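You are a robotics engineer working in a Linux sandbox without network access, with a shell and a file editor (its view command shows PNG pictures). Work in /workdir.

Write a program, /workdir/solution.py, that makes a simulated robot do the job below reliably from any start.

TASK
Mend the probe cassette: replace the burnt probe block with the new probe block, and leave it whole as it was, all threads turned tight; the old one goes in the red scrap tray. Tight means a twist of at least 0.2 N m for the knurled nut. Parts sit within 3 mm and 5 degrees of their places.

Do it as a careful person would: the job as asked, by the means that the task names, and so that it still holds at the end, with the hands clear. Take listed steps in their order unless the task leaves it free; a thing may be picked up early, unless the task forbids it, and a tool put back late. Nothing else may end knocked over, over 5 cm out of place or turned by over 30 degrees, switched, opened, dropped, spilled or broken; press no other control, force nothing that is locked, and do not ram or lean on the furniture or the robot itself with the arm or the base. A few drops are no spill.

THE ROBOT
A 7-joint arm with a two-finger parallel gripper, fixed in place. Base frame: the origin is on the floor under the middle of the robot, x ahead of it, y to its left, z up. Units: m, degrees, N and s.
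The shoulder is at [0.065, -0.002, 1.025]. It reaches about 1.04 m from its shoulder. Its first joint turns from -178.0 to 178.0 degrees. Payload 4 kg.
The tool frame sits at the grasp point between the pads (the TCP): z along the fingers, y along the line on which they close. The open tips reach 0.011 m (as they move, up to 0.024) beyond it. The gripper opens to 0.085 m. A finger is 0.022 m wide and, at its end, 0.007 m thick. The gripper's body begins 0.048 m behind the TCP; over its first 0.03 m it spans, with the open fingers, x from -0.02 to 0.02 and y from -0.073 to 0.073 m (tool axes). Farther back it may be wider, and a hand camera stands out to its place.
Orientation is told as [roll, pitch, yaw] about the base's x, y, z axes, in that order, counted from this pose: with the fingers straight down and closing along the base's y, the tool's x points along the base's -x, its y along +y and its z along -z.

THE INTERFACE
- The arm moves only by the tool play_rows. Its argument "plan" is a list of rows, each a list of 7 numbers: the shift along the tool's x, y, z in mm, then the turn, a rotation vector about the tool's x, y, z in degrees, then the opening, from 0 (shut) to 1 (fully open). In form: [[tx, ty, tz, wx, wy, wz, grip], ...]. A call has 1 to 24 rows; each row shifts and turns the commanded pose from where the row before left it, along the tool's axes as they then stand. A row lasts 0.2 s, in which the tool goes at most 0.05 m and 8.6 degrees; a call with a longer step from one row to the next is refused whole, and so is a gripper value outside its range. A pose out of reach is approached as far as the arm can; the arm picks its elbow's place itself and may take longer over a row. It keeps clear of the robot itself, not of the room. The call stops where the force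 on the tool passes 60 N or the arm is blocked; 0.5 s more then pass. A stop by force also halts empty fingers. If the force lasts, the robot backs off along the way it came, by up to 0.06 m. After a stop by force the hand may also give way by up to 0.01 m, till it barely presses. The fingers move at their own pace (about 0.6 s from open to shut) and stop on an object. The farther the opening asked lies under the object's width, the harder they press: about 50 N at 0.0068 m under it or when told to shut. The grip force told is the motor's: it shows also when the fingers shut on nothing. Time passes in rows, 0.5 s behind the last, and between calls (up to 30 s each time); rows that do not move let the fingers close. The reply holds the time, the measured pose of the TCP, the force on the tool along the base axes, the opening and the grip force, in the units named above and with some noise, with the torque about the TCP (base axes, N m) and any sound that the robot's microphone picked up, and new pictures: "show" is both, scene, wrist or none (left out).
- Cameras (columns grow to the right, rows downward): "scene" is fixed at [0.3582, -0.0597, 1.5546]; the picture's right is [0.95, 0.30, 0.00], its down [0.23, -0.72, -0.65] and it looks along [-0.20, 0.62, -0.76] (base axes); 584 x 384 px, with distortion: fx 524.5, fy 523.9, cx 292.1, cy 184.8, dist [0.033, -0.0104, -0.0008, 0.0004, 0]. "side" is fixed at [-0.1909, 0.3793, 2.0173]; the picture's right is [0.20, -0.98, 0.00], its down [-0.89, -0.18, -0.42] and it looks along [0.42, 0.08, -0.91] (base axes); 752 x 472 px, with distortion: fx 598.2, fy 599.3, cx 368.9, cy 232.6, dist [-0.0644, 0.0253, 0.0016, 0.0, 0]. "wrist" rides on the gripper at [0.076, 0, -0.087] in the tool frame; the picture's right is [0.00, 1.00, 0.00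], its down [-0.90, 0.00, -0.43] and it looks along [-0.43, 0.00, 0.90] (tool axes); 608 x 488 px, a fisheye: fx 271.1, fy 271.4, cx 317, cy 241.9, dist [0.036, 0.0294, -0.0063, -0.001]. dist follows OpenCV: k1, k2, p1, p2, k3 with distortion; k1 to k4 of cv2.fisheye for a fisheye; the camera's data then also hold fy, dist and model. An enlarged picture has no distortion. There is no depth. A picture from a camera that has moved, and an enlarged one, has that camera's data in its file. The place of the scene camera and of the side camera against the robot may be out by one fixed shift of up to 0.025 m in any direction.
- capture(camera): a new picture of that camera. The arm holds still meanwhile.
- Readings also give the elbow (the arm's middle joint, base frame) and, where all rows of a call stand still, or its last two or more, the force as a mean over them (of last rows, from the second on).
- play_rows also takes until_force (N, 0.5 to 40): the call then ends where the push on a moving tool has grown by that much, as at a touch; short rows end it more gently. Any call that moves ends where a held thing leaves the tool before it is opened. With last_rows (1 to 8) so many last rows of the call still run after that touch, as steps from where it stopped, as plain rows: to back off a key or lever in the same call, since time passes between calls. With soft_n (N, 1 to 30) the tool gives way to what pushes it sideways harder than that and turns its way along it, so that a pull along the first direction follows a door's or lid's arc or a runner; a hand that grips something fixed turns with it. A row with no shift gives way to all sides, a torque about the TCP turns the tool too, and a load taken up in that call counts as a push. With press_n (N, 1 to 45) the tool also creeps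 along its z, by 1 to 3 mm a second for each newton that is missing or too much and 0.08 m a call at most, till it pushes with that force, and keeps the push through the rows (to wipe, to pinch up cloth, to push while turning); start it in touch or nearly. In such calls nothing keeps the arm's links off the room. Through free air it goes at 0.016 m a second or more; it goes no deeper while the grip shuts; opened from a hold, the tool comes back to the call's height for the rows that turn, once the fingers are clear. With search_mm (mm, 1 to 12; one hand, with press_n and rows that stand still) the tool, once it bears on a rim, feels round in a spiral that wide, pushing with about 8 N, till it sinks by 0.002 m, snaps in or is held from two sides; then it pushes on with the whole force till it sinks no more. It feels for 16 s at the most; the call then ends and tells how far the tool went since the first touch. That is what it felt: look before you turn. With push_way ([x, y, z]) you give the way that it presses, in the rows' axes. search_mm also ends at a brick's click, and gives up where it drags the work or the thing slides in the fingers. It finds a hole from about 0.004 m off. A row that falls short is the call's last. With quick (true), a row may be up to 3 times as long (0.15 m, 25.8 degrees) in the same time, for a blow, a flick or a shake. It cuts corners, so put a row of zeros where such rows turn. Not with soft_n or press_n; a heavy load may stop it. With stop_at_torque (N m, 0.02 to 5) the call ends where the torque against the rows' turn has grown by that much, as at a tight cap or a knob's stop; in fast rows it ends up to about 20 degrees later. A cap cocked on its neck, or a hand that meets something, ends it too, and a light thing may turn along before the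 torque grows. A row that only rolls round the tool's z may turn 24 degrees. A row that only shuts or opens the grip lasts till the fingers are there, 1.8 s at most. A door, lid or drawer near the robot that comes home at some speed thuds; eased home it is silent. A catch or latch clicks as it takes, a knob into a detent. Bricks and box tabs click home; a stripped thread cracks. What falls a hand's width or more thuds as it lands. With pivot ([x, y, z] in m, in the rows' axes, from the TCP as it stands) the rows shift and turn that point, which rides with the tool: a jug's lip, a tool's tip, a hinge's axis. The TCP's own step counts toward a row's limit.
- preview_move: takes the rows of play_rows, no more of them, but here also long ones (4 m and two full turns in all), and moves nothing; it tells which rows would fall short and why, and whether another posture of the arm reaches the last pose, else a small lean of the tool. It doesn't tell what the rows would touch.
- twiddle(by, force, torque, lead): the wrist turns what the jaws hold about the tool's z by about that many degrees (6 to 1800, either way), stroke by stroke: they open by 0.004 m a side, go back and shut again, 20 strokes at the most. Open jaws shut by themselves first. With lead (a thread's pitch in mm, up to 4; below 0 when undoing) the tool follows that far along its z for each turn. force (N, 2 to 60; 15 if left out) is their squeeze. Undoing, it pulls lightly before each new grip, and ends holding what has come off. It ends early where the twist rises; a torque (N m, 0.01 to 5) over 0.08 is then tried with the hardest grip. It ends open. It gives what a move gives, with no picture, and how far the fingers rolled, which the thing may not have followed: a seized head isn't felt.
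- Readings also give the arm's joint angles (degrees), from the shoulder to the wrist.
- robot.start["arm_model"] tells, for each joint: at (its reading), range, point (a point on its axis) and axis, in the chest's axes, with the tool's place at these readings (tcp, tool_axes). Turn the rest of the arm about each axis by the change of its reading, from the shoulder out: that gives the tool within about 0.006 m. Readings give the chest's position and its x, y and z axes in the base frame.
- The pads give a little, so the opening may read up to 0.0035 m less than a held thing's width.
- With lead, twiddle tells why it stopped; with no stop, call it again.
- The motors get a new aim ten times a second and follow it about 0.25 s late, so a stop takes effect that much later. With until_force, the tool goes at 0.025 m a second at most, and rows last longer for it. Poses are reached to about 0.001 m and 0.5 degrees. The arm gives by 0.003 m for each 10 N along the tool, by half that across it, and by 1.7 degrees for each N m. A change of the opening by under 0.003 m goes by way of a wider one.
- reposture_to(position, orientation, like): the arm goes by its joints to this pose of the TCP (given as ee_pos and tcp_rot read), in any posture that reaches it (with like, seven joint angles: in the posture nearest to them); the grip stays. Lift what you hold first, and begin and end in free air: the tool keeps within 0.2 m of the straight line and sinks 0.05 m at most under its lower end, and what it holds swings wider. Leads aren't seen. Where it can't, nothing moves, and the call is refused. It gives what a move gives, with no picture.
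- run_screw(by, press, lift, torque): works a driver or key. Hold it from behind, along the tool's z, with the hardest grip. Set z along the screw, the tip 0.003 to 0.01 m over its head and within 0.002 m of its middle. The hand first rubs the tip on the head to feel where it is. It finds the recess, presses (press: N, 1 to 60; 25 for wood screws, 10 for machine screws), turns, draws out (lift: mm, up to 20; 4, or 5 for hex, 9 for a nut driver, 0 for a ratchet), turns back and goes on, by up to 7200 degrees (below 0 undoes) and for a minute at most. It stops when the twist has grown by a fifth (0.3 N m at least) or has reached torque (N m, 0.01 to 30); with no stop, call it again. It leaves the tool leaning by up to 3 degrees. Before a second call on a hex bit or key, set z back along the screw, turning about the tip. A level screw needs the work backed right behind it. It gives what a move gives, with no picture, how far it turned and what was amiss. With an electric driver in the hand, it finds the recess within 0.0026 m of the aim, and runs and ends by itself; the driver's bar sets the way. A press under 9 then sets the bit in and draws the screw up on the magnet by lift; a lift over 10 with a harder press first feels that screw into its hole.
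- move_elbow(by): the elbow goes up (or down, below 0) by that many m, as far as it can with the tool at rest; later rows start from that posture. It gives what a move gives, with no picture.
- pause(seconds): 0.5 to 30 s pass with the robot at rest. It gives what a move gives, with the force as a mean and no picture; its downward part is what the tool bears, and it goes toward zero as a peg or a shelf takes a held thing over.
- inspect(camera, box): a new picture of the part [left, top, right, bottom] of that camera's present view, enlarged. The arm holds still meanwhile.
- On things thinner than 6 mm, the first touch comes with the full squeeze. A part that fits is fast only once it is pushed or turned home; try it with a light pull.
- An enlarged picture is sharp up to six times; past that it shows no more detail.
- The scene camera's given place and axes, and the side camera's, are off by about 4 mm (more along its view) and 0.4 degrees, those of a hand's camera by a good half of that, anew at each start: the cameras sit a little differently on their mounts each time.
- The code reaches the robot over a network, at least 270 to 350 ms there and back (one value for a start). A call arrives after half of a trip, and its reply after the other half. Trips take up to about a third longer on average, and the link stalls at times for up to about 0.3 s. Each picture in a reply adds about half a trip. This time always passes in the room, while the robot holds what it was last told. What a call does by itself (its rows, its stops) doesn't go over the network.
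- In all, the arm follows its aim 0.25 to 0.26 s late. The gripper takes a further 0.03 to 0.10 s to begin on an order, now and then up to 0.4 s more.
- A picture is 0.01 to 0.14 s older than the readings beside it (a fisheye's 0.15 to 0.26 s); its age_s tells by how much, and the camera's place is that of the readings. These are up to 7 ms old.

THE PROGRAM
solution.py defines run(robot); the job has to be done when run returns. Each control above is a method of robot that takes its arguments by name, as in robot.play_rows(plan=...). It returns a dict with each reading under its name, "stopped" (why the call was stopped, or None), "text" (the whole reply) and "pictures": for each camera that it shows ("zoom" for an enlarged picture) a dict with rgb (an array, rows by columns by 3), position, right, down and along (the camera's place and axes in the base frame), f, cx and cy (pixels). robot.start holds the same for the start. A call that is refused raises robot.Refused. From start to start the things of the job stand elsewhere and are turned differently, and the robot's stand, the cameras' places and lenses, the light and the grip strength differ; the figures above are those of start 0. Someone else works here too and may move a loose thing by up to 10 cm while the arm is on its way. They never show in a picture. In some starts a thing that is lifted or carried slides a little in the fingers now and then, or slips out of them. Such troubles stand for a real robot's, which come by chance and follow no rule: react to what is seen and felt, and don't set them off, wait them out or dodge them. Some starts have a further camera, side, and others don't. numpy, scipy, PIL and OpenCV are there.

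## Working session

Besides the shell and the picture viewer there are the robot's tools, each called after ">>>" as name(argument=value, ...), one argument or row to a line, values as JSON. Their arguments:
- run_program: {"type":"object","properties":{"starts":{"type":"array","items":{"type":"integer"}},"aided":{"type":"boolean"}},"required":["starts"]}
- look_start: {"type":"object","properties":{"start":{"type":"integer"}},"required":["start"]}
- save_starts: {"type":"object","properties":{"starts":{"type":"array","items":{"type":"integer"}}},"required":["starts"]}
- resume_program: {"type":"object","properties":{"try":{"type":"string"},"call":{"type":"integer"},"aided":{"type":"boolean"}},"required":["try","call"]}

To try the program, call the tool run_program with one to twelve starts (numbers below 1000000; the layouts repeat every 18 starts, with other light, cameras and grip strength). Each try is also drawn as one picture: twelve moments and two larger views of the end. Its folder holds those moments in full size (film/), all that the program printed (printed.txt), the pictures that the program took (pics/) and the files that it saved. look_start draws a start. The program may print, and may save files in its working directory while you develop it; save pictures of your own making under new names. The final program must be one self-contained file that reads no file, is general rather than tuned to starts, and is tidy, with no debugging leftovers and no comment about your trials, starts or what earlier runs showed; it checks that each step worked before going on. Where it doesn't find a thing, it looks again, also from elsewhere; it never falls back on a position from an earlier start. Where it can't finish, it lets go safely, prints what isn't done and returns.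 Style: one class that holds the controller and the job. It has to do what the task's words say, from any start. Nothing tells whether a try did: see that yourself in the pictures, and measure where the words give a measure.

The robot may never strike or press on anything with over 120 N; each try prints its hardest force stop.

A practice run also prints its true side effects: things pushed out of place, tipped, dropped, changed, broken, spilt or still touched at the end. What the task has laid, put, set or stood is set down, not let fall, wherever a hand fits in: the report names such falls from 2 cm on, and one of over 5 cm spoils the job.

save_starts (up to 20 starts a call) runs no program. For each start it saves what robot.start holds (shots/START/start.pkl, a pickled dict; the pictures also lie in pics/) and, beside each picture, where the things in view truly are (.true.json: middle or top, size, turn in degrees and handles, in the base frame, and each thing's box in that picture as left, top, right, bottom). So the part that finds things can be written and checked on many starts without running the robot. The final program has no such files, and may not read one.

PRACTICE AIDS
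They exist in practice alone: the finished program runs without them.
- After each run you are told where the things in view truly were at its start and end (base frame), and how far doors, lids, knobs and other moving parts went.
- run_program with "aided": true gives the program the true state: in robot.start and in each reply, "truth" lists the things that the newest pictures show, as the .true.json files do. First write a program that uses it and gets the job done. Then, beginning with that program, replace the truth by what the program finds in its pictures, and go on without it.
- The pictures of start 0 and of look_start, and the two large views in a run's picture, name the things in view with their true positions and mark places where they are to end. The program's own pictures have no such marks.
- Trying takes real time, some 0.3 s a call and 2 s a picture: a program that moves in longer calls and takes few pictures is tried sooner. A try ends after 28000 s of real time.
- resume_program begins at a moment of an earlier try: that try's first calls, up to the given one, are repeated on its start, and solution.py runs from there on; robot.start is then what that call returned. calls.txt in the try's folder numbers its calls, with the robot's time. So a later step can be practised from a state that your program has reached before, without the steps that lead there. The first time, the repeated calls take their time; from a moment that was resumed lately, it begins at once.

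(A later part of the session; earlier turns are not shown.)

>>> run_program(
  starts=[0,1,2,4,5,6,10,11,12,13,16,17],
  aided=true,
)

```text
start 0: the program ran to its end; ended at 985 s after 481 calls; force stops 0; side effects: none; picture: runs/015_start0/film.png
truly, at the start (base frame, m): probe block middle [0.206, 0.554, 0.775], turned -45.0 degrees; probe block middle [0.257, 0.503, 0.775], turned -45.0 degrees; new probe block middle [0.105, 0.618, 0.761], turned 115.0 degrees; retainer plate middle [0.232, 0.529, 0.782], turned -45.0 degrees; guide plate middle [0.232, 0.529, 0.793], turned -45.0 degrees; knurled nut middle [0.18, 0.581, 0.799], turned -45.0 degrees; knurled nut middle [0.284, 0.477, 0.799], turned -45.0 degrees; burnt probe block middle [0.232, 0.529, 0.775], turned -45.0 degrees; red scrap tray top [0.444, 0.444, 0.744], turned -45.0 degrees
truly, at the end (base frame, m): probe block middle [0.206, 0.554, 0.775], turned -45.0 degrees; probe block middle [0.257, 0.503, 0.775], turned -45.0 degrees; new probe block middle [0.232, 0.529, 0.775], turned 135.0 degrees; retainer plate middle [0.232, 0.529, 0.782], turned -45.0 degrees; guide plate middle [0.232, 0.53, 0.793], turned -45.0 degrees; knurled nut middle [0.18, 0.581, 0.799], turned 144.0 degrees; knurled nut middle [0.284, 0.477, 0.799], turned 56.0 degrees; burnt probe block middle [0.446, 0.445, 0.765], turned -135.0 degrees; red scrap tray top [0.444, 0.444, 0.744], turned -45.0 degrees; scrap tray middle [0.444, 0.444, 0.752], turned -45.0 degrees; leaflet middle [0.467, 0.757, 0.873], turned -30.0 degrees; power relay middle [0.674, 0.2, 0.757], turned -55.0 degrees; power relay middle [0.723, 0.25, 0.757], turned -50.0 degrees
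-0.7, 1.9] Tz 0.0 w 0.0249 49.2  
  931.1 #448    play 11 {'stop_at_torque': 0.12} tcp [179.7 581.3 818.5] F [-0.2, -0.1, 2.0] Tz 0.03 w 0.0245 49.1  
  942.2 #451    play 11 {'stop_at_torque': 0.12} tcp [179.9 581.1 818.4] F [1.3, -0.3, -0.7] Tz 0.06 w 0.0251 48.7  
  949.8 #454    play 11 {'stop_at_torque': 0.12} tcp [179.2 581.3 818.9] F [0.1, -1.2, 1.6] Tz -0.15 w 0.0252 49.2 STOP stopped in row 3: the torque grew by the amount asked; the commanded pose is now the measured one 
  953.2 #456   tight 8 0.2 0.0252 49.3
  954.6 #457   tight 8 0.21 0.0252 50.0
  955.8 #458   tight 3 0.26 0.0252 49.7
  957.1 #459   tight 3 0.24 0.0252 50.0
  958.4 #460   tight 3 0.25 0.0252 49.9
  959.7 #461   tight 3 0.35 0.0253 49.6
  961.0 #462   tight 3 0.49 0.0253 49.5
  962.3 #463   tight 3 0.29 0.0253 49.8
  963.6 #464   tight 3 0.37 0.0253 49.5
nut turned to 0.37 N m
  968.9 #469   see ov60 knurled nut ok s 0.89 c 0.98 n 11 0.1s [180.3 581.1 788.5] yaw -50.3 tilt 2.2 centre [180.42 580.76 797.54] TRUE [180. 581. 799.] 144.0 0
  968.9 #469      kept [179.4 581.3 791.2] yaw -21.0 tilt 0.0 centre [179.43 581.34 800.21]
done: tighten the second nut
  973.4 #472   see ov61 guide plate ok s 0.91 c 0.80 n 11 0.3s [231.4 529.7 785.5] yaw 135.1 tilt 0.6 centre [231.42 529.8  792.47] TRUE [232. 530. 793.] -45.0 0
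  973.4 #472      kept [231.4 529.8 785.9] yaw 135.1 tilt 0.0 centre [231.42 529.8  792.91]
  973.4 #473   see ov62 knurled nut ok s 0.95 c 0.98 n 11 0.2s [284.1 476.5 790.7] yaw -18.8 tilt 0.1 centre [284.1  476.52 799.65] TRUE [284. 477. 799.] 56.0 0
  973.4 #473      kept [284.1 476.6 790.8] yaw -18.7 tilt 0.0 centre [284.06 476.6  799.81]
  973.4 #474   see ov63 knurled nut ok s 0.92 c 0.98 n 11 0.2s [179.4 581.2 786.1] yaw -21.1 tilt 2.2 centre [179.06 581.1  795.07] TRUE [180. 581. 799.] 144.0 0
  973.4 #474      kept [179.0 580.9 786.9] yaw -20.9 tilt 0.0 centre [179.   580.9  795.85]
  973.4 #474 SEEK scrap tray
  980.4 #478   see ov64 scrap tray ok s 1.00 c 0.98 n 30 0.5s [444.0 444.2 740.4] yaw 45.1 tilt 0.4 centre [443.96 444.17 752.62] TRUE [444. 444. 752.] -45.0 0
  980.4 #478      kept [443.9 444.1 739.9] yaw 45.1 tilt 0.0 centre [443.9  444.09 752.16]
  980.4 #479   see ov65 burnt probe block ok s 0.93 c 0.85 n 11 0.2s [445.1 445.0 745.2] yaw 44.4 tilt 1.7 centre [445.66 444.65 766.71] TRUE [446. 445. 765.] -135.0 0
  980.4 #479      kept [445.6 444.4 743.9] yaw 44.6 tilt 0.0 centre [445.56 444.4  765.41]
done: check the whole
  985.1 #481 END real 661

start 1: the program ran to its end; ended at 372 s after 156 calls; force stops 0; side effects: none; picture: runs/015_start1/film.png
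truly, at the start (base frame, m): probe block middle [0.206, 0.554, 0.775], turned -45.0 degrees; probe block middle [0.257, 0.503, 0.775], turned -45.0 degrees; new probe block middle [0.251, 0.651, 0.761], turned -9.0 degrees; retainer plate middle [0.232, 0.529, 0.782], turned -45.0 degrees; guide plate middle [0.232, 0.529, 0.793], turned -45.0 degrees; knurled nut middle [0.18, 0.581, 0.799], turned -45.0 degrees; knurled nut middle [0.284, 0.477, 0.799], turned -45.0 degrees; burnt probe block middle [0.232, 0.529, 0.775], turned -45.0 degrees; red scrap tray top [0.444, 0.444, 0.744], turned -45.0 degrees; scrap tray middle [0.444, 0.444, 0.752], turned -45.0 degrees; power relay middle [0.674, 0.2, 0.757], turned -55.0 degrees
truly, at the end (base frame, m): probe block middle [0.206, 0.554, 0.775], turned -45.0 degrees; probe block middle [0.257, 0.503, 0.775], turned -45.0 degrees; new probe block middle [0.251, 0.651, 0.761], turned -9.0 degrees; retainer plate middle [0.232, 0.529, 0.782], turned -45.0 degrees; guide plate middle [0.18, 0.482, 0.747], turned -46.0 degrees; knurled nut middle [0.095, 0.504, 0.749], turned -162.0 degrees; knurled nut middle [0.206, 0.393, 0.749], turned -163.0 degrees; burnt probe block middle [0.232, 0.529, 0.775], turned -45.0 degrees; red scrap tray top [0.444, 0.444, 0.744], turned -45.0 degrees; scrap tray middle [0.444, 0.444, 0.752], turned -45.0 degrees
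wn True aside off [ 1.07 -0.78  0.35]
  330.1 #128   see ov17 knurled nut ok s 0.93 c 0.88 n 11 0.2s [95.1 504.2 739.9] yaw -86.7 tilt 1.0 centre [ 95.23 504.04 748.85] TRUE [ 95. 504. 749.] -162.0 0
  330.1 #128      kept [95.3 503.9 739.6] yaw -86.7 tilt 0.0 centre [ 95.27 503.89 748.64]
done: take the second nut off
  330.1 #128 GRIP guide plate -> aside: w 52 open 66 cost 0.00 lean 0 twist 62 strain 0.3 0.1s
  334.9 #132   see ov18 guide plate ok s 0.83 c 0.81 n 11 0.3s [231.7 528.6 786.1] yaw 134.9 tilt 1.2 centre [231.75 528.71 793.07] TRUE [232. 529. 793.] -45.0 0
  334.9 #132      kept [231.8 528.6 785.6] yaw 134.9 tilt 0.0 centre [231.78 528.58 792.64]
  344.2 #138    play 7 {'until_force': 4} tcp [231.8 528.2 808.4] F [0.1, 0.6, 0.2] Tz -0.02 w 0.0661 0.0  
  351.3 #145   see ov19 guide plate ok s 0.85 c 0.83 n 52 0.7s [231.7 528.4 785.9] yaw 134.9 tilt 0.1 centre [231.74 528.41 792.94] TRUE [232. 528. 793.] -45.0 0
  351.3 #145   load True tcp-in-part [ 0.38  0.04 23.25] z [ -0.2   0.  -57.3] y [ -0.  -57.3   0. ] centre [231.74 528.4  792.65]
  355.6 #146    play 9 {'until_force': 12} tcp [231.7 529.  834.3] F [0.1, -0.5, -0.6] Tz 0.01 w 0.0522 37.5  
  355.6 #146   pick True width 0.0522 37.5
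  357.1 #148   see ov20 guide plate ok s 0.88 c 0.84 n 52 0.8s [232.1 528.7 811.0] yaw 135.0 tilt 0.4 centre [232.13 528.7  817.97] TRUE [232. 529. 819.] -45.0 0
  357.1 #148   load True tcp-in-part [ 0.38 -0.01 23.06] z [ -0.2   0.  -57.3] y [ -0.  -57.3   0. ] centre [232.13 528.64 817.95]
  357.1 #148 GOAL guide plate aside [95.9 408.8 739.6] yaw 135.0 tilt 0.0 rel [ 11.27 181.02] lean 0 twist 49 strain 0.2 0.1s
the guide plate slipped out of the fingers
  361.6 #149    play 7 {} tcp [ 98.5 410.4 838.1] F [0.0, 1.0, 0.3] Tz 0.0 w 0.0423 0.1 STOP stopped in row 9: the held thing left the tool; the commanded pose is now the measured one 
  361.6 #149 SEEK guide plate
  366.7 #154   see ov21 guide plate ok s 0.93 c 0.77 n 240 1.9s [180.7 481.7 738.0] yaw 134.2 tilt 0.5 centre [180.62 481.72 744.95] TRUE [180. 482. 747.] -46.0 0
  366.7 #154      kept [180.3 481.6 739.6] yaw 134.3 tilt 0.0 centre [180.31 481.56 746.64]
Stopped: the guide plate cannot be gripped where it lies. Not done: take the guide plate off; take the retainer plate off; tell the burnt block; put the burnt block in the tray; seat the new block; put the retainer plate back; put the guide plate back; tighten the first nut; tighten the second nut; check the whole.
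  372.1 #156 END real 264

start 2: the program ran to its end; ended at 576 s after 270 calls; force stops 0; side effects: none; picture: runs/015_start2/film.png
truly, at the start (base frame, m): probe block middle [0.277, 0.625, 0.775], turned -45.0 degrees; probe block middle [0.328, 0.574, 0.775], turned -45.0 degrees; new probe block middle [0.129, 0.638, 0.761], turned -113.0 degrees; retainer plate middle [0.303, 0.6, 0.782], turned -45.0 degrees; guide plate middle [0.303, 0.6, 0.793], turned -45.0 degrees; knurled nut middle [0.25, 0.652, 0.799], turned -45.0 degrees; knurled nut middle [0.355, 0.547, 0.799], turned -45.0 degrees; burnt probe block middle [0.303, 0.6, 0.775], turned -45.0 degrees; red scrap tray top [0.515, 0.515, 0.744], turned -45.0 degrees
truly, at the end (base frame, m): probe block middle [0.278, 0.626, 0.776], turned -45.0 degrees; probe block middle [0.328, 0.575, 0.776], turned -45.0 degrees; new probe block middle [0.303, 0.6, 0.776], turned -45.0 degrees; retainer plate middle [0.283, 0.588, 0.775], turned -45.0 degrees; guide plate middle [0.183, 0.463, 0.747], turned -45.0 degrees; knurled nut middle [0.183, 0.56, 0.749], turned -133.0 degrees; knurled nut middle [0.278, 0.464, 0.749], turned -164.0 degrees; burnt probe block middle [0.515, 0.516, 0.765], turned -135.0 degrees; red scrap tray top [0.515, 0.515, 0.744], turned -45.0 degrees; leaflet middle [0.501, 0.789, 0.873], turned -45.0 degrees; scrap tray middle [0.515, 0.515, 0.752], turned -45.0 degrees
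from two sides; the commanded pose is now the measured one 
  527.6 #240   set_down True in its place off [-1.01 -1.01  0.05]
  533.3 #245   see ov38 new probe block ok s 0.85 c 0.84 n 11 0.2s [302.4 600.5 755.9] yaw 135.0 tilt 0.9 centre [302.25 600.77 777.37] TRUE [303. 600. 775.] -45.0 0
  533.3 #245      kept [302.4 600.5 755.9] yaw 135.0 tilt 0.9 centre [302.25 600.77 777.37]
done: seat the new block
  533.3 #245 GRIP retainer plate -> in its place: w 44 open 58 cost 0.00 lean 0 twist 89 strain 0.6 0.0s
  538.6 #249   see ov39 retainer plate ok s 0.97 c 0.97 n 11 0.3s [454.0 400.3 739.7] yaw 135.2 tilt 0.2 centre [454.02 400.26 743.71] TRUE [454. 400. 744.] -45.0 0
  538.6 #249      kept [454.0 400.3 739.8] yaw 135.2 tilt 0.0 centre [453.98 400.3  743.85]
  545.0 #252    play 5 {'until_force': 4} tcp [455.3 400.7 763.2] F [-0.5, -0.4, -1.2] Tz 0.0 w 0.0584 0.0  
  552.6 #259   see ov40 retainer plate ok s 0.92 c 0.97 n 52 0.7s [454.4 400.6 739.9] yaw 135.1 tilt 0.2 centre [454.44 400.57 743.94] TRUE [454. 400. 744.] -45.0 0
  552.6 #259   load True tcp-in-part [-0.3   0.26 22.65] z [  0.3  -0.  -57.3] y [ -0.  -57.3   0. ] centre [454.44 400.57 743.85]
  557.6 #260    play 12 {'until_force': 12} tcp [454.6 400.2 797.5] F [0.3, -0.1, -1.0] Tz 0.01 w 0.0439 36.4  
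  557.6 #260   pick True width 0.0439 36.4
  559.3 #262   see ov41 retainer plate ok s 0.89 c 0.94 n 52 0.6s [454.5 400.6 775.2] yaw 135.1 tilt 0.1 centre [454.54 400.59 779.15] TRUE [454. 400. 779.] -45.0 0
  559.3 #262   load True tcp-in-part [-0.3  0.2 22.7] z [  0.29  -0.   -57.3 ] y [ -0.  -57.3   0. ] centre [454.5  400.62 779.2 ]
  559.3 #262 GOAL retainer plate in its place [302.4 599.9 777.8] yaw 135.1 tilt 0.0 rel [-0.  0.] lean 0 twist 67 strain 0.3 0.0s
the retainer plate slipped out of the fingers
  564.4 #263    play 10 {} tcp [300.6 601.  836.9] F [0.6, 0.0, 0.2] Tz 0.04 w 0.0344 0.1 STOP stopped in row 12: the held thing left the tool; the commanded pose is now the measured one 
  564.4 #263 SEEK retainer plate
  570.7 #268   see ov42 retainer plate ok s 0.65 c 0.61 n 240 1.4s [306.2 598.2 760.0] yaw 135.3 tilt 9.0 centre [305.66 597.92 763.91] TRUE [283. 588. 775.] -45.0 60
  570.7 #268      kept [306.2 598.2 760.0] yaw 135.3 tilt 9.0 centre [305.66 597.92 763.91]
Stopped: the retainer plate cannot be gripped where it lies. Not done: put the retainer plate back; put the guide plate back; tighten the first nut; tighten the second nut; check the whole.
  575.7 #270 END real 396

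start 4: the program ran to its end; ended at 1012 s after 510 calls; force stops 0; side effects: none; picture: runs/015_start4/film.png
truly, at the start (base frame, m): probe block middle [0.313, 0.519, 0.775], turned -45.0 degrees; probe block middle [0.363, 0.468, 0.775], turned -45.0 degrees; new probe block middle [0.435, 0.642, 0.761], turned 75.0 degrees; retainer plate middle [0.338, 0.494, 0.782], turned -45.0 degrees; guide plate middle [0.338, 0.494, 0.793], turned -45.0 degrees; knurled nut middle [0.286, 0.546, 0.799], turned -45.0 degrees; knurled nut middle [0.39, 0.441, 0.799], turned -45.0 degrees; burnt probe block middle [0.338, 0.494, 0.775], turned -45.0 degrees; red scrap tray top [0.55, 0.409, 0.744], turned -45.0 degrees; scrap tray middle [0.55, 0.409, 0.752], turned -45.0 degrees
truly, at the end (base frame, m): probe block middle [0.312, 0.519, 0.775], turned -44.0 degrees; probe block middle [0.363, 0.468, 0.775], turned -44.0 degrees; new probe block middle [0.338, 0.493, 0.775], turned 136.0 degrees; retainer plate middle [0.338, 0.494, 0.782], turned -44.0 degrees; guide plate middle [0.337, 0.493, 0.793], turned -45.0 degrees; knurled nut middle [0.286, 0.546, 0.799], turned 176.0 degrees; knurled nut middle [0.39, 0.441, 0.799], turned 146.0 degrees; burnt probe block middle [0.55, 0.413, 0.765], turned -135.0 degrees; red scrap tray top [0.55, 0.409, 0.744], turned -45.0 degrees; scrap tray middle [0.55, 0.409, 0.752], turned -45.0 degrees; leaflet middle [0.581, 0.745, 0.873], turned -48.0 degrees; power relay middle [0.78, 0.165, 0.757], turned -55.0 degrees; power relay middle [0.829, 0.214, 0.757], turned -50.0 degrees
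  
  941.4 #475    play 11 {'stop_at_torque': 0.12} tcp [286.5 545.1 818.1] F [1.3, -3.3, 2.3] Tz 0.03 w 0.0248 35.2  
  951.4 #477    play 11 {'stop_at_torque': 0.12} tcp [286.3 545.5 817.5] F [-0.9, -3.3, 2.2] Tz 0.03 w 0.0249 35.6  
  962.0 #480    play 11 {'stop_at_torque': 0.12} tcp [285.7 545.6 817.1] F [1.8, 5.0, -1.0] Tz 0.01 w 0.0249 35.5  
  975.3 #485    play 11 {'stop_at_torque': 0.12} tcp [285.8 545.6 818.2] F [2.5, 0.6, 0.8] Tz 0.05 w 0.0253 35.5  
  983.0 #488    play 11 {'stop_at_torque': 0.12} tcp [285.2 546.  819. ] F [0.6, -0.4, 0.2] Tz -0.13 w 0.0249 35.4 STOP stopped in row 3: the torque grew by the amount asked; the commanded pose is now the measured one 
  986.1 #490   tight 8 0.1 0.0254 44.5
  987.4 #491   tight 8 0.31 0.0254 44.9
  988.6 #492   tight 8 0.44 0.0254 44.7
  989.9 #493   tight 3 0.49 0.0256 44.7
nut turned to 0.44 N m
  995.5 #498   see ov60 knurled nut ok s 0.89 c 0.98 n 11 0.2s [286.4 545.9 788.1] yaw -18.2 tilt 1.7 centre [286.52 545.69 797.11] TRUE [286. 546. 799.] 176.0 0
  995.5 #498      kept [285.5 546.2 790.9] yaw -18.6 tilt 0.0 centre [285.48 546.16 799.92]
done: tighten the second nut
 1000.3 #501   see ov61 guide plate ok s 0.94 c 0.80 n 11 0.3s [337.3 493.2 785.5] yaw 135.3 tilt 1.2 centre [337.2  493.1  792.52] TRUE [337. 493. 793.] -45.0 0
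 1000.3 #501      kept [337.2 493.1 785.6] yaw 135.2 tilt 0.0 centre [337.16 493.08 792.59]
 1000.3 #502   see ov62 knurled nut ok s 0.89 c 0.98 n 11 0.2s [390.7 441.4 790.1] yaw -49.0 tilt 0.1 centre [390.75 441.4  799.12] TRUE [390. 441. 799.] 146.0 0
 1000.3 #502      kept [390.6 441.7 790.7] yaw -49.1 tilt 0.0 centre [390.57 441.69 799.75]
 1000.3 #503   see ov63 knurled nut ok s 0.92 c 0.98 n 11 0.2s [285.5 545.9 786.4] yaw -18.8 tilt 1.9 centre [285.23 545.76 795.35] TRUE [286. 546. 799.] 176.0 0
 1000.3 #503      kept [285.2 545.6 786.8] yaw -18.8 tilt 0.0 centre [285.16 545.63 795.77]
 1000.3 #503 SEEK scrap tray
 1007.3 #507   see ov64 scrap tray ok s 1.00 c 0.98 n 30 0.6s [550.3 409.0 740.3] yaw 45.2 tilt 0.7 centre [550.24 408.93 752.54] TRUE [550. 409. 752.] -45.0 0
 1007.3 #507      kept [550.1 408.8 739.6] yaw 45.2 tilt 0.0 centre [550.12 408.82 751.84]
 1007.3 #508   see ov65 burnt probe block ok s 0.86 c 0.86 n 11 0.2s [550.1 413.5 745.5] yaw 44.8 tilt 1.8 centre [550.71 413.24 766.97] TRUE [550. 413. 765.] -135.0 0
 1007.3 #508      kept [550.5 413.0 743.6] yaw 45.0 tilt 0.0 centre [550.49 412.97 765.09]
done: check the whole
 1011.9 #510 END real 654

start 5: the program ran to its end; ended at 981 s after 494 calls; force stops 0; side effects: none; picture: runs/015_start5/film.png
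truly, at the start (base frame, m): probe block middle [0.206, 0.554, 0.775], turned -45.0 degrees; probe block middle [0.257, 0.503, 0.775], turned -45.0 degrees; new probe block middle [0.243, 0.72, 0.761], turned -170.0 degrees; retainer plate middle [0.232, 0.529, 0.782], turned -45.0 degrees; guide plate middle [0.232, 0.529, 0.793], turned -45.0 degrees; knurled nut middle [0.18, 0.581, 0.799], turned -45.0 degrees; knurled nut middle [0.284, 0.477, 0.799], turned -45.0 degrees; burnt probe block middle [0.232, 0.529, 0.775], turned -45.0 degrees; red scrap tray top [0.444, 0.444, 0.744], turned -45.0 degrees
truly, at the end (base frame, m): probe block middle [0.206, 0.554, 0.775], turned -45.0 degrees; probe block middle [0.257, 0.503, 0.775], turned -45.0 degrees; new probe block middle [0.232, 0.529, 0.775], turned -45.0 degrees; retainer plate middle [0.232, 0.529, 0.782], turned -45.0 degrees; guide plate middle [0.232, 0.529, 0.793], turned -45.0 degrees; knurled nut middle [0.18, 0.581, 0.799], turned 143.0 degrees; knurled nut middle [0.284, 0.477, 0.799], turned 57.0 degrees; burnt probe block middle [0.444, 0.448, 0.765], turned -135.0 degrees; red scrap tray top [0.444, 0.444, 0.744], turned -45.0 degrees; scrap tray middle [0.444, 0.444, 0.752], turned -45.0 degrees; leaflet middle [0.438, 0.728, 0.873], turned -45.0 degrees; power relay middle [0.674, 0.2, 0.757], turned -55.0 degrees; power relay middle [0.723, 0.25, 0.757], turned -50.0 degrees
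19.2 #459    play 11 {'stop_at_torque': 0.12} tcp [179.8 580.9 818.6] F [1.8, 1.6, -0.1] Tz 0.01 w 0.0249 37.6  
  929.8 #462    play 11 {'stop_at_torque': 0.12} tcp [179.9 581.  818.4] F [2.7, 1.7, -0.3] Tz -0.02 w 0.0249 42.6  
  939.3 #464    play 11 {'stop_at_torque': 0.12} tcp [179.9 580.8 817.6] F [2.0, -1.5, 2.6] Tz -0.02 w 0.0247 42.0  
  949.1 #469    play 11 {'stop_at_torque': 0.12} tcp [179.3 581.3 819.6] F [-0.5, -0.4, 0.0] Tz -0.05 w 0.0253 47.1 STOP stopped in row 3: the torque grew by the amount asked; the commanded pose is now the measured one 
  952.2 #471   tight 8 0.2 0.0251 48.0
  953.4 #472   tight 8 0.29 0.0251 47.8
  954.7 #473   tight 3 0.16 0.0251 47.7
  955.9 #474   tight 3 0.28 0.0251 47.4
  957.1 #475   tight 3 0.37 0.0251 47.7
  958.4 #476   tight 3 0.31 0.0256 48.3
  959.6 #477   tight 3 0.42 0.0256 47.6
nut turned to 0.37 N m
  964.9 #482   see ov60 knurled nut ok s 0.90 c 0.98 n 11 0.2s [180.3 581.4 788.8] yaw -21.4 tilt 1.9 centre [180.41 581.1  797.8 ] TRUE [180. 581. 799.] 143.0 0
  964.9 #482      kept [179.9 581.4 790.7] yaw -21.9 tilt 0.0 centre [179.86 581.44 799.65]
done: tighten the second nut
  969.4 #485   see ov61 guide plate ok s 0.95 c 0.80 n 11 0.3s [231.4 529.2 785.5] yaw 135.1 tilt 0.1 centre [231.35 529.21 792.48] TRUE [232. 529. 793.] -45.0 0
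  969.4 #485      kept [231.4 529.2 786.1] yaw 135.1 tilt 0.0 centre [231.35 529.24 793.12]
  969.4 #486   see ov62 knurled nut ok s 0.90 c 0.98 n 11 0.2s [284.3 476.7 790.8] yaw -17.9 tilt 0.4 centre [284.34 476.71 799.8 ] TRUE [284. 477. 799.] 57.0 0
  969.4 #486      kept [284.5 476.6 790.5] yaw -17.8 tilt 0.0 centre [284.49 476.57 799.48]
  969.4 #487   see ov63 knurled nut ok s 0.92 c 0.98 n 11 0.2s [179.6 581.4 786.3] yaw -22.1 tilt 1.9 centre [179.29 581.32 795.32] TRUE [180. 581. 799.] 143.0 0
  969.4 #487      kept [179.6 581.4 786.3] yaw -22.1 tilt 1.9 centre [179.29 581.32 795.32]
  969.4 #487 SEEK scrap tray
  976.1 #491   see ov64 scrap tray ok s 1.00 c 0.98 n 30 0.4s [444.0 444.5 741.0] yaw 45.1 tilt 0.8 centre [443.85 444.34 753.25] TRUE [444. 444. 752.] -45.0 0
  976.1 #491      kept [443.7 444.2 740.1] yaw 45.1 tilt 0.0 centre [443.72 444.2  752.37]
  976.1 #492   see ov65 burnt probe block ok s 0.90 c 0.86 n 11 0.2s [443.8 448.4 745.7] yaw 45.2 tilt 1.7 centre [444.37 448.14 767.23] TRUE [444. 448. 765.] -135.0 0
  976.1 #492      kept [444.2 447.9 744.1] yaw 45.4 tilt 0.0 centre [444.21 447.9  765.62]
done: check the whole
  980.5 #494 END real 636

start 6: the program ran to its end; ended at 684 s after 367 calls; force stops 0; side effects: probe nut on the floor; picture: runs/015_start6/film.png
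truly, at the start (base frame, m): probe block middle [0.277, 0.554, 0.775], turned -45.0 degrees; probe block middle [0.328, 0.503, 0.775], turned -45.0 degrees; new probe block middle [0.348, 0.663, 0.761], turned 114.0 degrees; retainer plate middle [0.303, 0.529, 0.782], turned -45.0 degrees; guide plate middle [0.303, 0.529, 0.793], turned -45.0 degrees; knurled nut middle [0.25, 0.581, 0.799], turned -45.0 degrees; knurled nut middle [0.355, 0.477, 0.799], turned -45.0 degrees; burnt probe block middle [0.303, 0.529, 0.775], turned -45.0 degrees; red scrap tray top [0.515, 0.444, 0.744], turned -45.0 degrees; scrap tray middle [0.515, 0.444, 0.752], turned -45.0 degrees; power relay middle [0.745, 0.2, 0.757], turned -55.0 degrees; power relay middle [0.794, 0.25, 0.757], turned -50.0 degrees
truly, at the end (base frame, m): probe block middle [0.277, 0.554, 0.775], turned -45.0 degrees; probe block middle [0.328, 0.503, 0.775], turned -45.0 degrees; new probe block middle [0.303, 0.529, 0.775], turned 135.0 degrees; retainer plate middle [0.303, 0.529, 0.782], turned -45.0 degrees; guide plate middle [0.303, 0.53, 0.793], turned -45.0 degrees; knurled nut middle [0.167, 0.505, 0.749], turned -135.0 degrees; knurled nut middle [-2.238, 2.029, 0.013], turned -55.0 degrees; burnt probe block middle [0.515, 0.444, 0.765], turned -135.0 degrees; red scrap tray top [0.515, 0.444, 0.744], turned -45.0 degrees; leaflet middle [0.517, 0.748, 0.873], turned -52.0 degrees; scrap tray middle [0.515, 0.444, 0.752], turned -45.0 degrees
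.49 393.68 749.68]
  644.9 #344    play 6 {'until_force': 12} tcp [277.4 393.1 785.1] F [0.2, 0.4, -0.4] Tz 0.0 w 0.025 39.5  
  644.9 #344   pick True width 0.025 39.5
  646.4 #346   see ov51 knurled nut ok s 0.93 c 0.97 n 52 0.4s [277.0 393.0 756.0] yaw -89.7 tilt 1.7 centre [277.27 393.12 765.03] TRUE [278. 394. 765.] -165.0 1
  646.4 #346   load True tcp-in-part [ 0.38 -0.24 28.87] z [ -1.4    0.81 -57.28] y [28.65 49.62  0.  ] centre [277.27 393.12 765.03]
  646.4 #346 GOAL knurled nut in its place [355.0 476.6 796.0] yaw -104.9 tilt 0.0 rel [-74.   0.] lean 2 twist -14 strain 0.2 0.0s
the knurled nut slipped out of the fingers
  650.2 #347    play 6 {} tcp [359.2 475.8 844.4] F [-0.7, -0.5, 0.6] Tz 0.03 w 0.0153 0.0 STOP stopped in row 8: the held thing left the tool; the commanded pose is now the measured one 
  650.2 #347 SEEK knurled nut
  651.2 #348    SOUND ['heard: thud']
  653.3 #349    SOUND ['heard: thud']
  654.7 #352   see ov52 knurled nut NO s 0.53 c 0.08 n 104 0.6s [512.4 446.4 739.8] yaw 16.8 tilt 5.1 centre [513.16 446.71 748.74] TRUE [167. 505. 749.] -135.0 0
  654.7 #353   see ov53 knurled nut NO s 0.38 c 0.65 n 104 0.6s [614.9 561.7 749.9] yaw 135.7 tilt 91.4 centre [611.69 570.14 749.72] TRUE [167. 505. 749.] -135.0 0
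  654.7 #354   see ov54 knurled nut NO s 0.69 c 0.01 n 416 1.3s [373.8 477.7 813.5] yaw 114.6 tilt 87.3 centre [380.02 471.14 813.97] TRUE [167. 505. 749.] -135.0 0
  665.7 #358   see ov55 knurled nut NO s 0.78 c 0.00 n 104 0.5s [512.9 448.8 736.8] yaw 19.6 tilt 8.7 centre [514.19 448.57 745.73] TRUE [167. 505. 749.] -135.0 0
  665.7 #359   see ov56 knurled nut NO s 0.61 c 0.43 n 104 0.7s [436.6 821.7 751.7] yaw 167.5 tilt 86.5 centre [445.04 818.74 752.29] TRUE [167. 505. 749.] -135.0 0
  665.7 #360   see ov57 knurled nut NO s 0.37 c 0.36 n 104 0.7s [450.3 848.5 750.5] yaw 76.6 tilt 73.1 centre [458.72 846.49 753.12] TRUE [167. 505. 749.] -135.0 0
  665.7 #361   see ov58 knurled nut NO s 0.79 c 0.00 n 416 1.3s [334.4 471.7 796.0] yaw 46.8 tilt 86.4 centre [328.   465.37 796.55] TRUE [167. 505. 749.] -135.0 0
  680.3 #365   see ov59 knurled nut ok s 0.72 c 0.76 n 104 0.6s [532.4 838.9 755.0] yaw -32.6 tilt 91.8 centre [539.93 833.92 754.68] TRUE [167. 505. 749.] -135.0 0
  680.3 #365      kept [533.5 840.5 752.5] yaw -34.2 tilt 90.0 centre [540.96 835.51 752.51]
Stopped: the knurled nut cannot be gripped where it lies. Not done: tighten the first nut; tighten the second nut; check the whole.
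  684.2 #367 END real 485

start 10: the program ran to its end; ended at 983 s after 483 calls; force stops 0; side effects: none; picture: runs/015_start10/film.png
truly, at the start (base frame, m): probe block middle [0.206, 0.554, 0.775], turned -45.0 degrees; probe block middle [0.257, 0.503, 0.775], turned -45.0 degrees; new probe block middle [0.295, 0.646, 0.761], turned -165.0 degrees; retainer plate middle [0.232, 0.529, 0.782], turned -45.0 degrees; guide plate middle [0.232, 0.529, 0.793], turned -45.0 degrees; knurled nut middle [0.18, 0.581, 0.799], turned -45.0 degrees; knurled nut middle [0.284, 0.477, 0.799], turned -45.0 degrees; burnt probe block middle [0.232, 0.529, 0.775], turned -45.0 degrees; red scrap tray top [0.444, 0.444, 0.744], turned -45.0 degrees
truly, at the end (base frame, m): probe block middle [0.206, 0.554, 0.775], turned -45.0 degrees; probe block middle [0.257, 0.503, 0.775], turned -45.0 degrees; new probe block middle [0.232, 0.529, 0.775], turned -45.0 degrees; retainer plate middle [0.232, 0.529, 0.782], turned -45.0 degrees; guide plate middle [0.232, 0.528, 0.793], turned -45.0 degrees; knurled nut middle [0.18, 0.581, 0.799], turned 25.0 degrees; knurled nut middle [0.284, 0.477, 0.799], turned 53.0 degrees; burnt probe block middle [0.445, 0.446, 0.765], turned -135.0 degrees; red scrap tray top [0.444, 0.444, 0.744], turned -45.0 degrees; scrap tray middle [0.444, 0.444, 0.752], turned -45.0 degrees; leaflet middle [0.444, 0.733, 0.873], turned -41.0 degrees; power relay middle [0.674, 0.2, 0.757], turned -55.0 degrees; power relay middle [0.723, 0.25, 0.757], turned -50.0 degrees
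orque': 0.12} tcp [180.3 580.6 818.3] F [3.3, -2.0, -0.3] Tz -0.03 w 0.025 34.2  
  923.6 #451    play 11 {'stop_at_torque': 0.12} tcp [179.8 581.1 818.6] F [3.9, 1.9, -0.7] Tz 0.04 w 0.0253 34.1  
  934.2 #454    play 11 {'stop_at_torque': 0.12} tcp [180.2 580.5 817.9] F [3.1, -4.1, -0.1] Tz 0.03 w 0.0246 34.6  
  945.4 #457    play 11 {'stop_at_torque': 0.12} tcp [180.2 580.8 818.5] F [3.7, -3.5, 0.4] Tz 0.05 w 0.025 34.5  
  953.4 #460    play 11 {'stop_at_torque': 0.12} tcp [179.4 581.3 818.7] F [1.0, 0.6, -0.6] Tz -0.1 w 0.0251 34.3 STOP stopped in row 3: the torque grew by the amount asked; the commanded pose is now the measured one 
  956.7 #462   tight 8 0.11 0.0253 43.7
  957.9 #463   tight 8 0.21 0.0253 44.2
  959.2 #464   tight 8 0.33 0.0253 43.8
  960.4 #465   tight 3 0.36 0.0255 43.7
  961.7 #466   tight 3 0.44 0.0255 44.1
nut turned to 0.36 N m
  966.9 #471   see ov60 knurled nut ok s 0.87 c 0.98 n 11 0.1s [180.0 581.2 788.1] yaw -19.5 tilt 1.9 centre [180.17 580.93 797.13] TRUE [180. 581. 799.] 25.0 0
  966.9 #471      kept [179.4 581.3 790.2] yaw -19.8 tilt 0.0 centre [179.43 581.28 799.24]
done: tighten the second nut
  971.3 #474   see ov61 guide plate ok s 0.88 c 0.81 n 11 0.3s [232.2 528.2 785.5] yaw 134.8 tilt 0.6 centre [232.19 528.27 792.47] TRUE [232. 528. 793.] -45.0 0
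  971.3 #474      kept [232.2 528.2 785.7] yaw 134.8 tilt 0.0 centre [232.21 528.25 792.73]
  971.3 #475   see ov62 knurled nut ok s 0.90 c 0.99 n 11 0.2s [284.4 476.5 790.6] yaw -21.8 tilt 0.4 centre [284.42 476.46 799.56] TRUE [284. 477. 799.] 53.0 0
  971.3 #475      kept [284.2 476.7 791.2] yaw -21.8 tilt 0.0 centre [284.18 476.72 800.24]
  971.3 #476   see ov63 knurled nut ok s 0.89 c 0.96 n 11 0.1s [179.8 581.3 786.0] yaw -19.7 tilt 1.8 centre [179.52 581.31 794.98] TRUE [180. 581. 799.] 25.0 0
  971.3 #476      kept [179.4 581.3 786.4] yaw -19.9 tilt 0.0 centre [179.43 581.27 795.45]
  971.3 #476 SEEK scrap tray
  978.1 #480   see ov64 scrap tray ok s 1.00 c 0.98 n 30 0.4s [444.4 444.4 740.5] yaw 45.0 tilt 0.6 centre [444.27 444.32 752.74] TRUE [444. 444. 752.] -45.0 0
  978.1 #480      kept [444.2 444.2 739.7] yaw 45.0 tilt 0.0 centre [444.17 444.18 751.98]
  978.1 #481   see ov65 burnt probe block ok s 0.84 c 0.86 n 11 0.2s [445.0 446.6 745.5] yaw 44.6 tilt 2.0 centre [445.65 446.27 766.95] TRUE [445. 446. 765.] -135.0 0
  978.1 #481      kept [445.5 446.0 743.7] yaw 44.8 tilt 0.0 centre [445.48 445.96 765.23]
done: check the whole
  982.5 #483 END real 640

start 11: the program ran to its end; ended at 932 s after 482 calls; force stops 0; side effects: none; picture: runs/015_start11/film.png
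truly, at the start (base frame, m): probe block middle [0.488, 0.096, 0.775], turned -90.0 degrees; probe block middle [0.488, 0.024, 0.775], turned -90.0 degrees; new probe block middle [0.628, 0.099, 0.761], turned -76.0 degrees; retainer plate middle [0.488, 0.06, 0.782], turned -90.0 degrees; guide plate middle [0.488, 0.06, 0.793], turned -90.0 degrees; knurled nut middle [0.488, 0.134, 0.799], turned -90.0 degrees; knurled nut middle [0.488, -0.014, 0.799], turned -90.0 degrees; burnt probe block middle [0.488, 0.06, 0.775], turned -90.0 degrees; red scrap tray top [0.578, -0.15, 0.744], turned -90.0 degrees; power relay middle [0.568, -0.485, 0.757], turned -100.0 degrees; scrap tray middle [0.578, -0.15, 0.752], turned -90.0 degrees
truly, at the end (base frame, m): probe block middle [0.488, 0.096, 0.775], turned -90.0 degrees; probe block middle [0.488, 0.024, 0.775], turned -90.0 degrees; new probe block middle [0.488, 0.06, 0.775], turned 90.0 degrees; retainer plate middle [0.489, 0.061, 0.782], turned -90.0 degrees; guide plate middle [0.488, 0.06, 0.793], turned -90.0 degrees; knurled nut middle [0.488, 0.134, 0.799], turned 132.0 degrees; knurled nut middle [0.488, -0.014, 0.799], turned 131.0 degrees; burnt probe block middle [0.578, -0.151, 0.765], turned 150.0 degrees; red scrap tray top [0.578, -0.15, 0.744], turned -90.0 degrees; scrap tray middle [0.578, -0.15, 0.752], turned -90.0 degrees; leaflet middle [0.804, 0.061, 0.873], turned -96.0 degrees; power relay middle [0.568, -0.485, 0.757], turned -100.0 degrees; power relay middle [0.638, -0.485, 0.757], turned -95.0 degrees
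8.  133.1 819. ] F [-3.0, -1.6, 2.0] Tz -0.01 w 0.0246 44.2  
  877.4 #451    play 11 {'stop_at_torque': 0.12} tcp [488.  134.2 818.5] F [-2.6, -2.1, 1.1] Tz 0.03 w 0.0246 43.8  
  887.3 #454    play 11 {'stop_at_torque': 0.12} tcp [488.  133.4 817.7] F [3.1, -2.5, 0.1] Tz 0.0 w 0.0248 44.2  
  896.2 #456    play 11 {'stop_at_torque': 0.12} tcp [488.  134.2 817.4] F [0.0, -0.5, 1.8] Tz 0.04 w 0.0248 44.0  
  903.1 #459    play 11 {'stop_at_torque': 0.12} tcp [487.6 134.6 818.1] F [0.9, 1.6, 0.3] Tz -0.09 w 0.0252 44.1 STOP stopped in row 3: the torque grew by the amount asked; the commanded pose is now the measured one 
  906.2 #461   tight 8 0.19 0.0252 45.0
  907.4 #462   tight 8 0.29 0.0252 44.7
  908.6 #463   tight 3 0.39 0.0252 45.4
  909.8 #464   tight 3 0.27 0.0252 44.9
  911.0 #465   tight 3 0.42 0.0252 45.1
nut turned to 0.39 N m
  916.1 #470   see ov62 knurled nut ok s 0.88 c 0.98 n 11 0.2s [488.3 133.6 788.3] yaw -63.0 tilt 1.8 centre [488.2  133.3  797.31] TRUE [488. 134. 799.] 132.0 0
  916.1 #470      kept [487.9 134.0 790.2] yaw -63.7 tilt 0.0 centre [487.94 133.97 799.2 ]
done: tighten the second nut
  921.2 #473   see ov63 guide plate ok s 0.99 c 0.80 n 11 0.3s [488.4 59.7 785.6] yaw 90.2 tilt 1.1 centre [488.26  59.72 792.56] TRUE [488.  60. 793.] -90.0 0
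  921.2 #473      kept [488.3 59.7 785.7] yaw 90.1 tilt 0.0 centre [488.26  59.7  792.73]
  921.2 #474   see ov64 knurled nut ok s 0.93 c 0.98 n 11 0.2s [487.9 -14.2 790.7] yaw -94.8 tilt 0.5 centre [487.98 -14.2  799.71] TRUE [488. -14. 799.] 131.0 0
  921.2 #474      kept [488.1 -14.0 791.2] yaw -94.6 tilt 0.0 centre [488.07 -13.97 800.2 ]
  921.2 #475   see ov65 knurled nut ok s 0.90 c 0.97 n 11 0.2s [487.8 134.2 785.7] yaw -63.7 tilt 2.1 centre [487.51 134.3  794.67] TRUE [488. 134. 799.] 132.0 0
  921.2 #475      kept [487.8 134.2 785.7] yaw -63.7 tilt 2.1 centre [487.51 134.3  794.67]
  921.2 #475 SEEK scrap tray
  927.9 #479   see ov66 scrap tray ok s 1.00 c 0.98 n 30 0.5s [577.9 -150.0 740.6] yaw 0.0 tilt 0.4 centre [ 577.77 -150.    752.83] TRUE [ 578. -150.  752.] -90.0 0
  927.9 #479      kept [577.6 -150.0 739.7] yaw 0.0 tilt 0.0 centre [ 577.64 -149.98  751.98]
  927.9 #480   see ov67 burnt probe block ok s 0.89 c 0.85 n 11 0.2s [578.0 -151.1 744.1] yaw -29.8 tilt 0.4 centre [ 577.96 -151.25  765.57] TRUE [ 578. -151.  765.] 150.0 0
  927.9 #480      kept [577.9 -151.2 743.7] yaw -29.8 tilt 0.0 centre [ 577.91 -151.2   765.23]
done: check the whole
  932.0 #482 END real 650

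start 12: the program ran to its end; ended at 1064 s after 508 calls; force stops 0; side effects: none; picture: runs/015_start12/film.png
truly, at the start (base frame, m): probe block middle [0.419, 0.554, 0.775], turned -45.0 degrees; probe block middle [0.47, 0.503, 0.775], turned -45.0 degrees; new probe block middle [0.26, 0.614, 0.761], turned -36.0 degrees; retainer plate middle [0.444, 0.529, 0.782], turned -45.0 degrees; guide plate middle [0.444, 0.529, 0.793], turned -45.0 degrees; knurled nut middle [0.392, 0.581, 0.799], turned -45.0 degrees; knurled nut middle [0.496, 0.477, 0.799], turned -45.0 degrees; burnt probe block middle [0.444, 0.529, 0.775], turned -45.0 degrees; red scrap tray top [0.656, 0.444, 0.744], turned -45.0 degrees
truly, at the end (base frame, m): probe block middle [0.419, 0.554, 0.775], turned -45.0 degrees; probe block middle [0.469, 0.503, 0.775], turned -45.0 degrees; new probe block middle [0.444, 0.529, 0.775], turned -45.0 degrees; retainer plate middle [0.444, 0.53, 0.782], turned -45.0 degrees; guide plate middle [0.444, 0.53, 0.793], turned -45.0 degrees; knurled nut middle [0.392, 0.581, 0.799], turned 58.0 degrees; knurled nut middle [0.496, 0.477, 0.799], turned 24.0 degrees; burnt probe block middle [0.656, 0.442, 0.765], turned 75.0 degrees; red scrap tray top [0.656, 0.444, 0.744], turned -45.0 degrees; scrap tray middle [0.656, 0.444, 0.752], turned -45.0 degrees; leaflet middle [0.634, 0.719, 0.873], turned -47.0 degrees; power relay middle [0.886, 0.2, 0.757], turned -55.0 degrees; power relay middle [0.936, 0.25, 0.757], turned -50.0 degrees
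orque': 0.12} tcp [391.5 581.6 818.5] F [0.4, -1.1, 2.1] Tz -0.05 w 0.0247 37.7  
 1003.2 #476    play 11 {'stop_at_torque': 0.12} tcp [391.3 581.7 817.2] F [1.5, 0.7, -0.7] Tz -0.01 w 0.0245 38.2  
 1015.2 #479    play 11 {'stop_at_torque': 0.12} tcp [392.  581.  817.8] F [0.5, -2.7, 1.7] Tz 0.0 w 0.0249 38.2  
 1026.6 #482    play 11 {'stop_at_torque': 0.12} tcp [391.5 581.3 818.8] F [-0.6, -1.7, 1.8] Tz 0.0 w 0.0254 38.0  
 1034.6 #485    play 11 {'stop_at_torque': 0.12} tcp [391.9 581.3 818.5] F [0.6, 0.9, 1.0] Tz -0.16 w 0.025 37.9 STOP stopped in row 3: the torque grew by the amount asked; the commanded pose is now the measured one 
 1038.2 #487   tight 8 0.2 0.0251 39.1
 1039.4 #488   tight 8 0.32 0.0251 38.4
 1040.6 #489   tight 3 0.29 0.0251 39.1
 1041.9 #490   tight 3 0.43 0.0251 39.0
 1043.1 #491   tight 3 0.36 0.0254 38.8
nut turned to 0.36 N m
 1048.4 #496   see ov61 knurled nut ok s 0.93 c 0.98 n 11 0.2s [392.3 581.1 787.7] yaw -46.6 tilt 2.2 centre [392.38 580.76 796.72] TRUE [392. 581. 799.] 58.0 0
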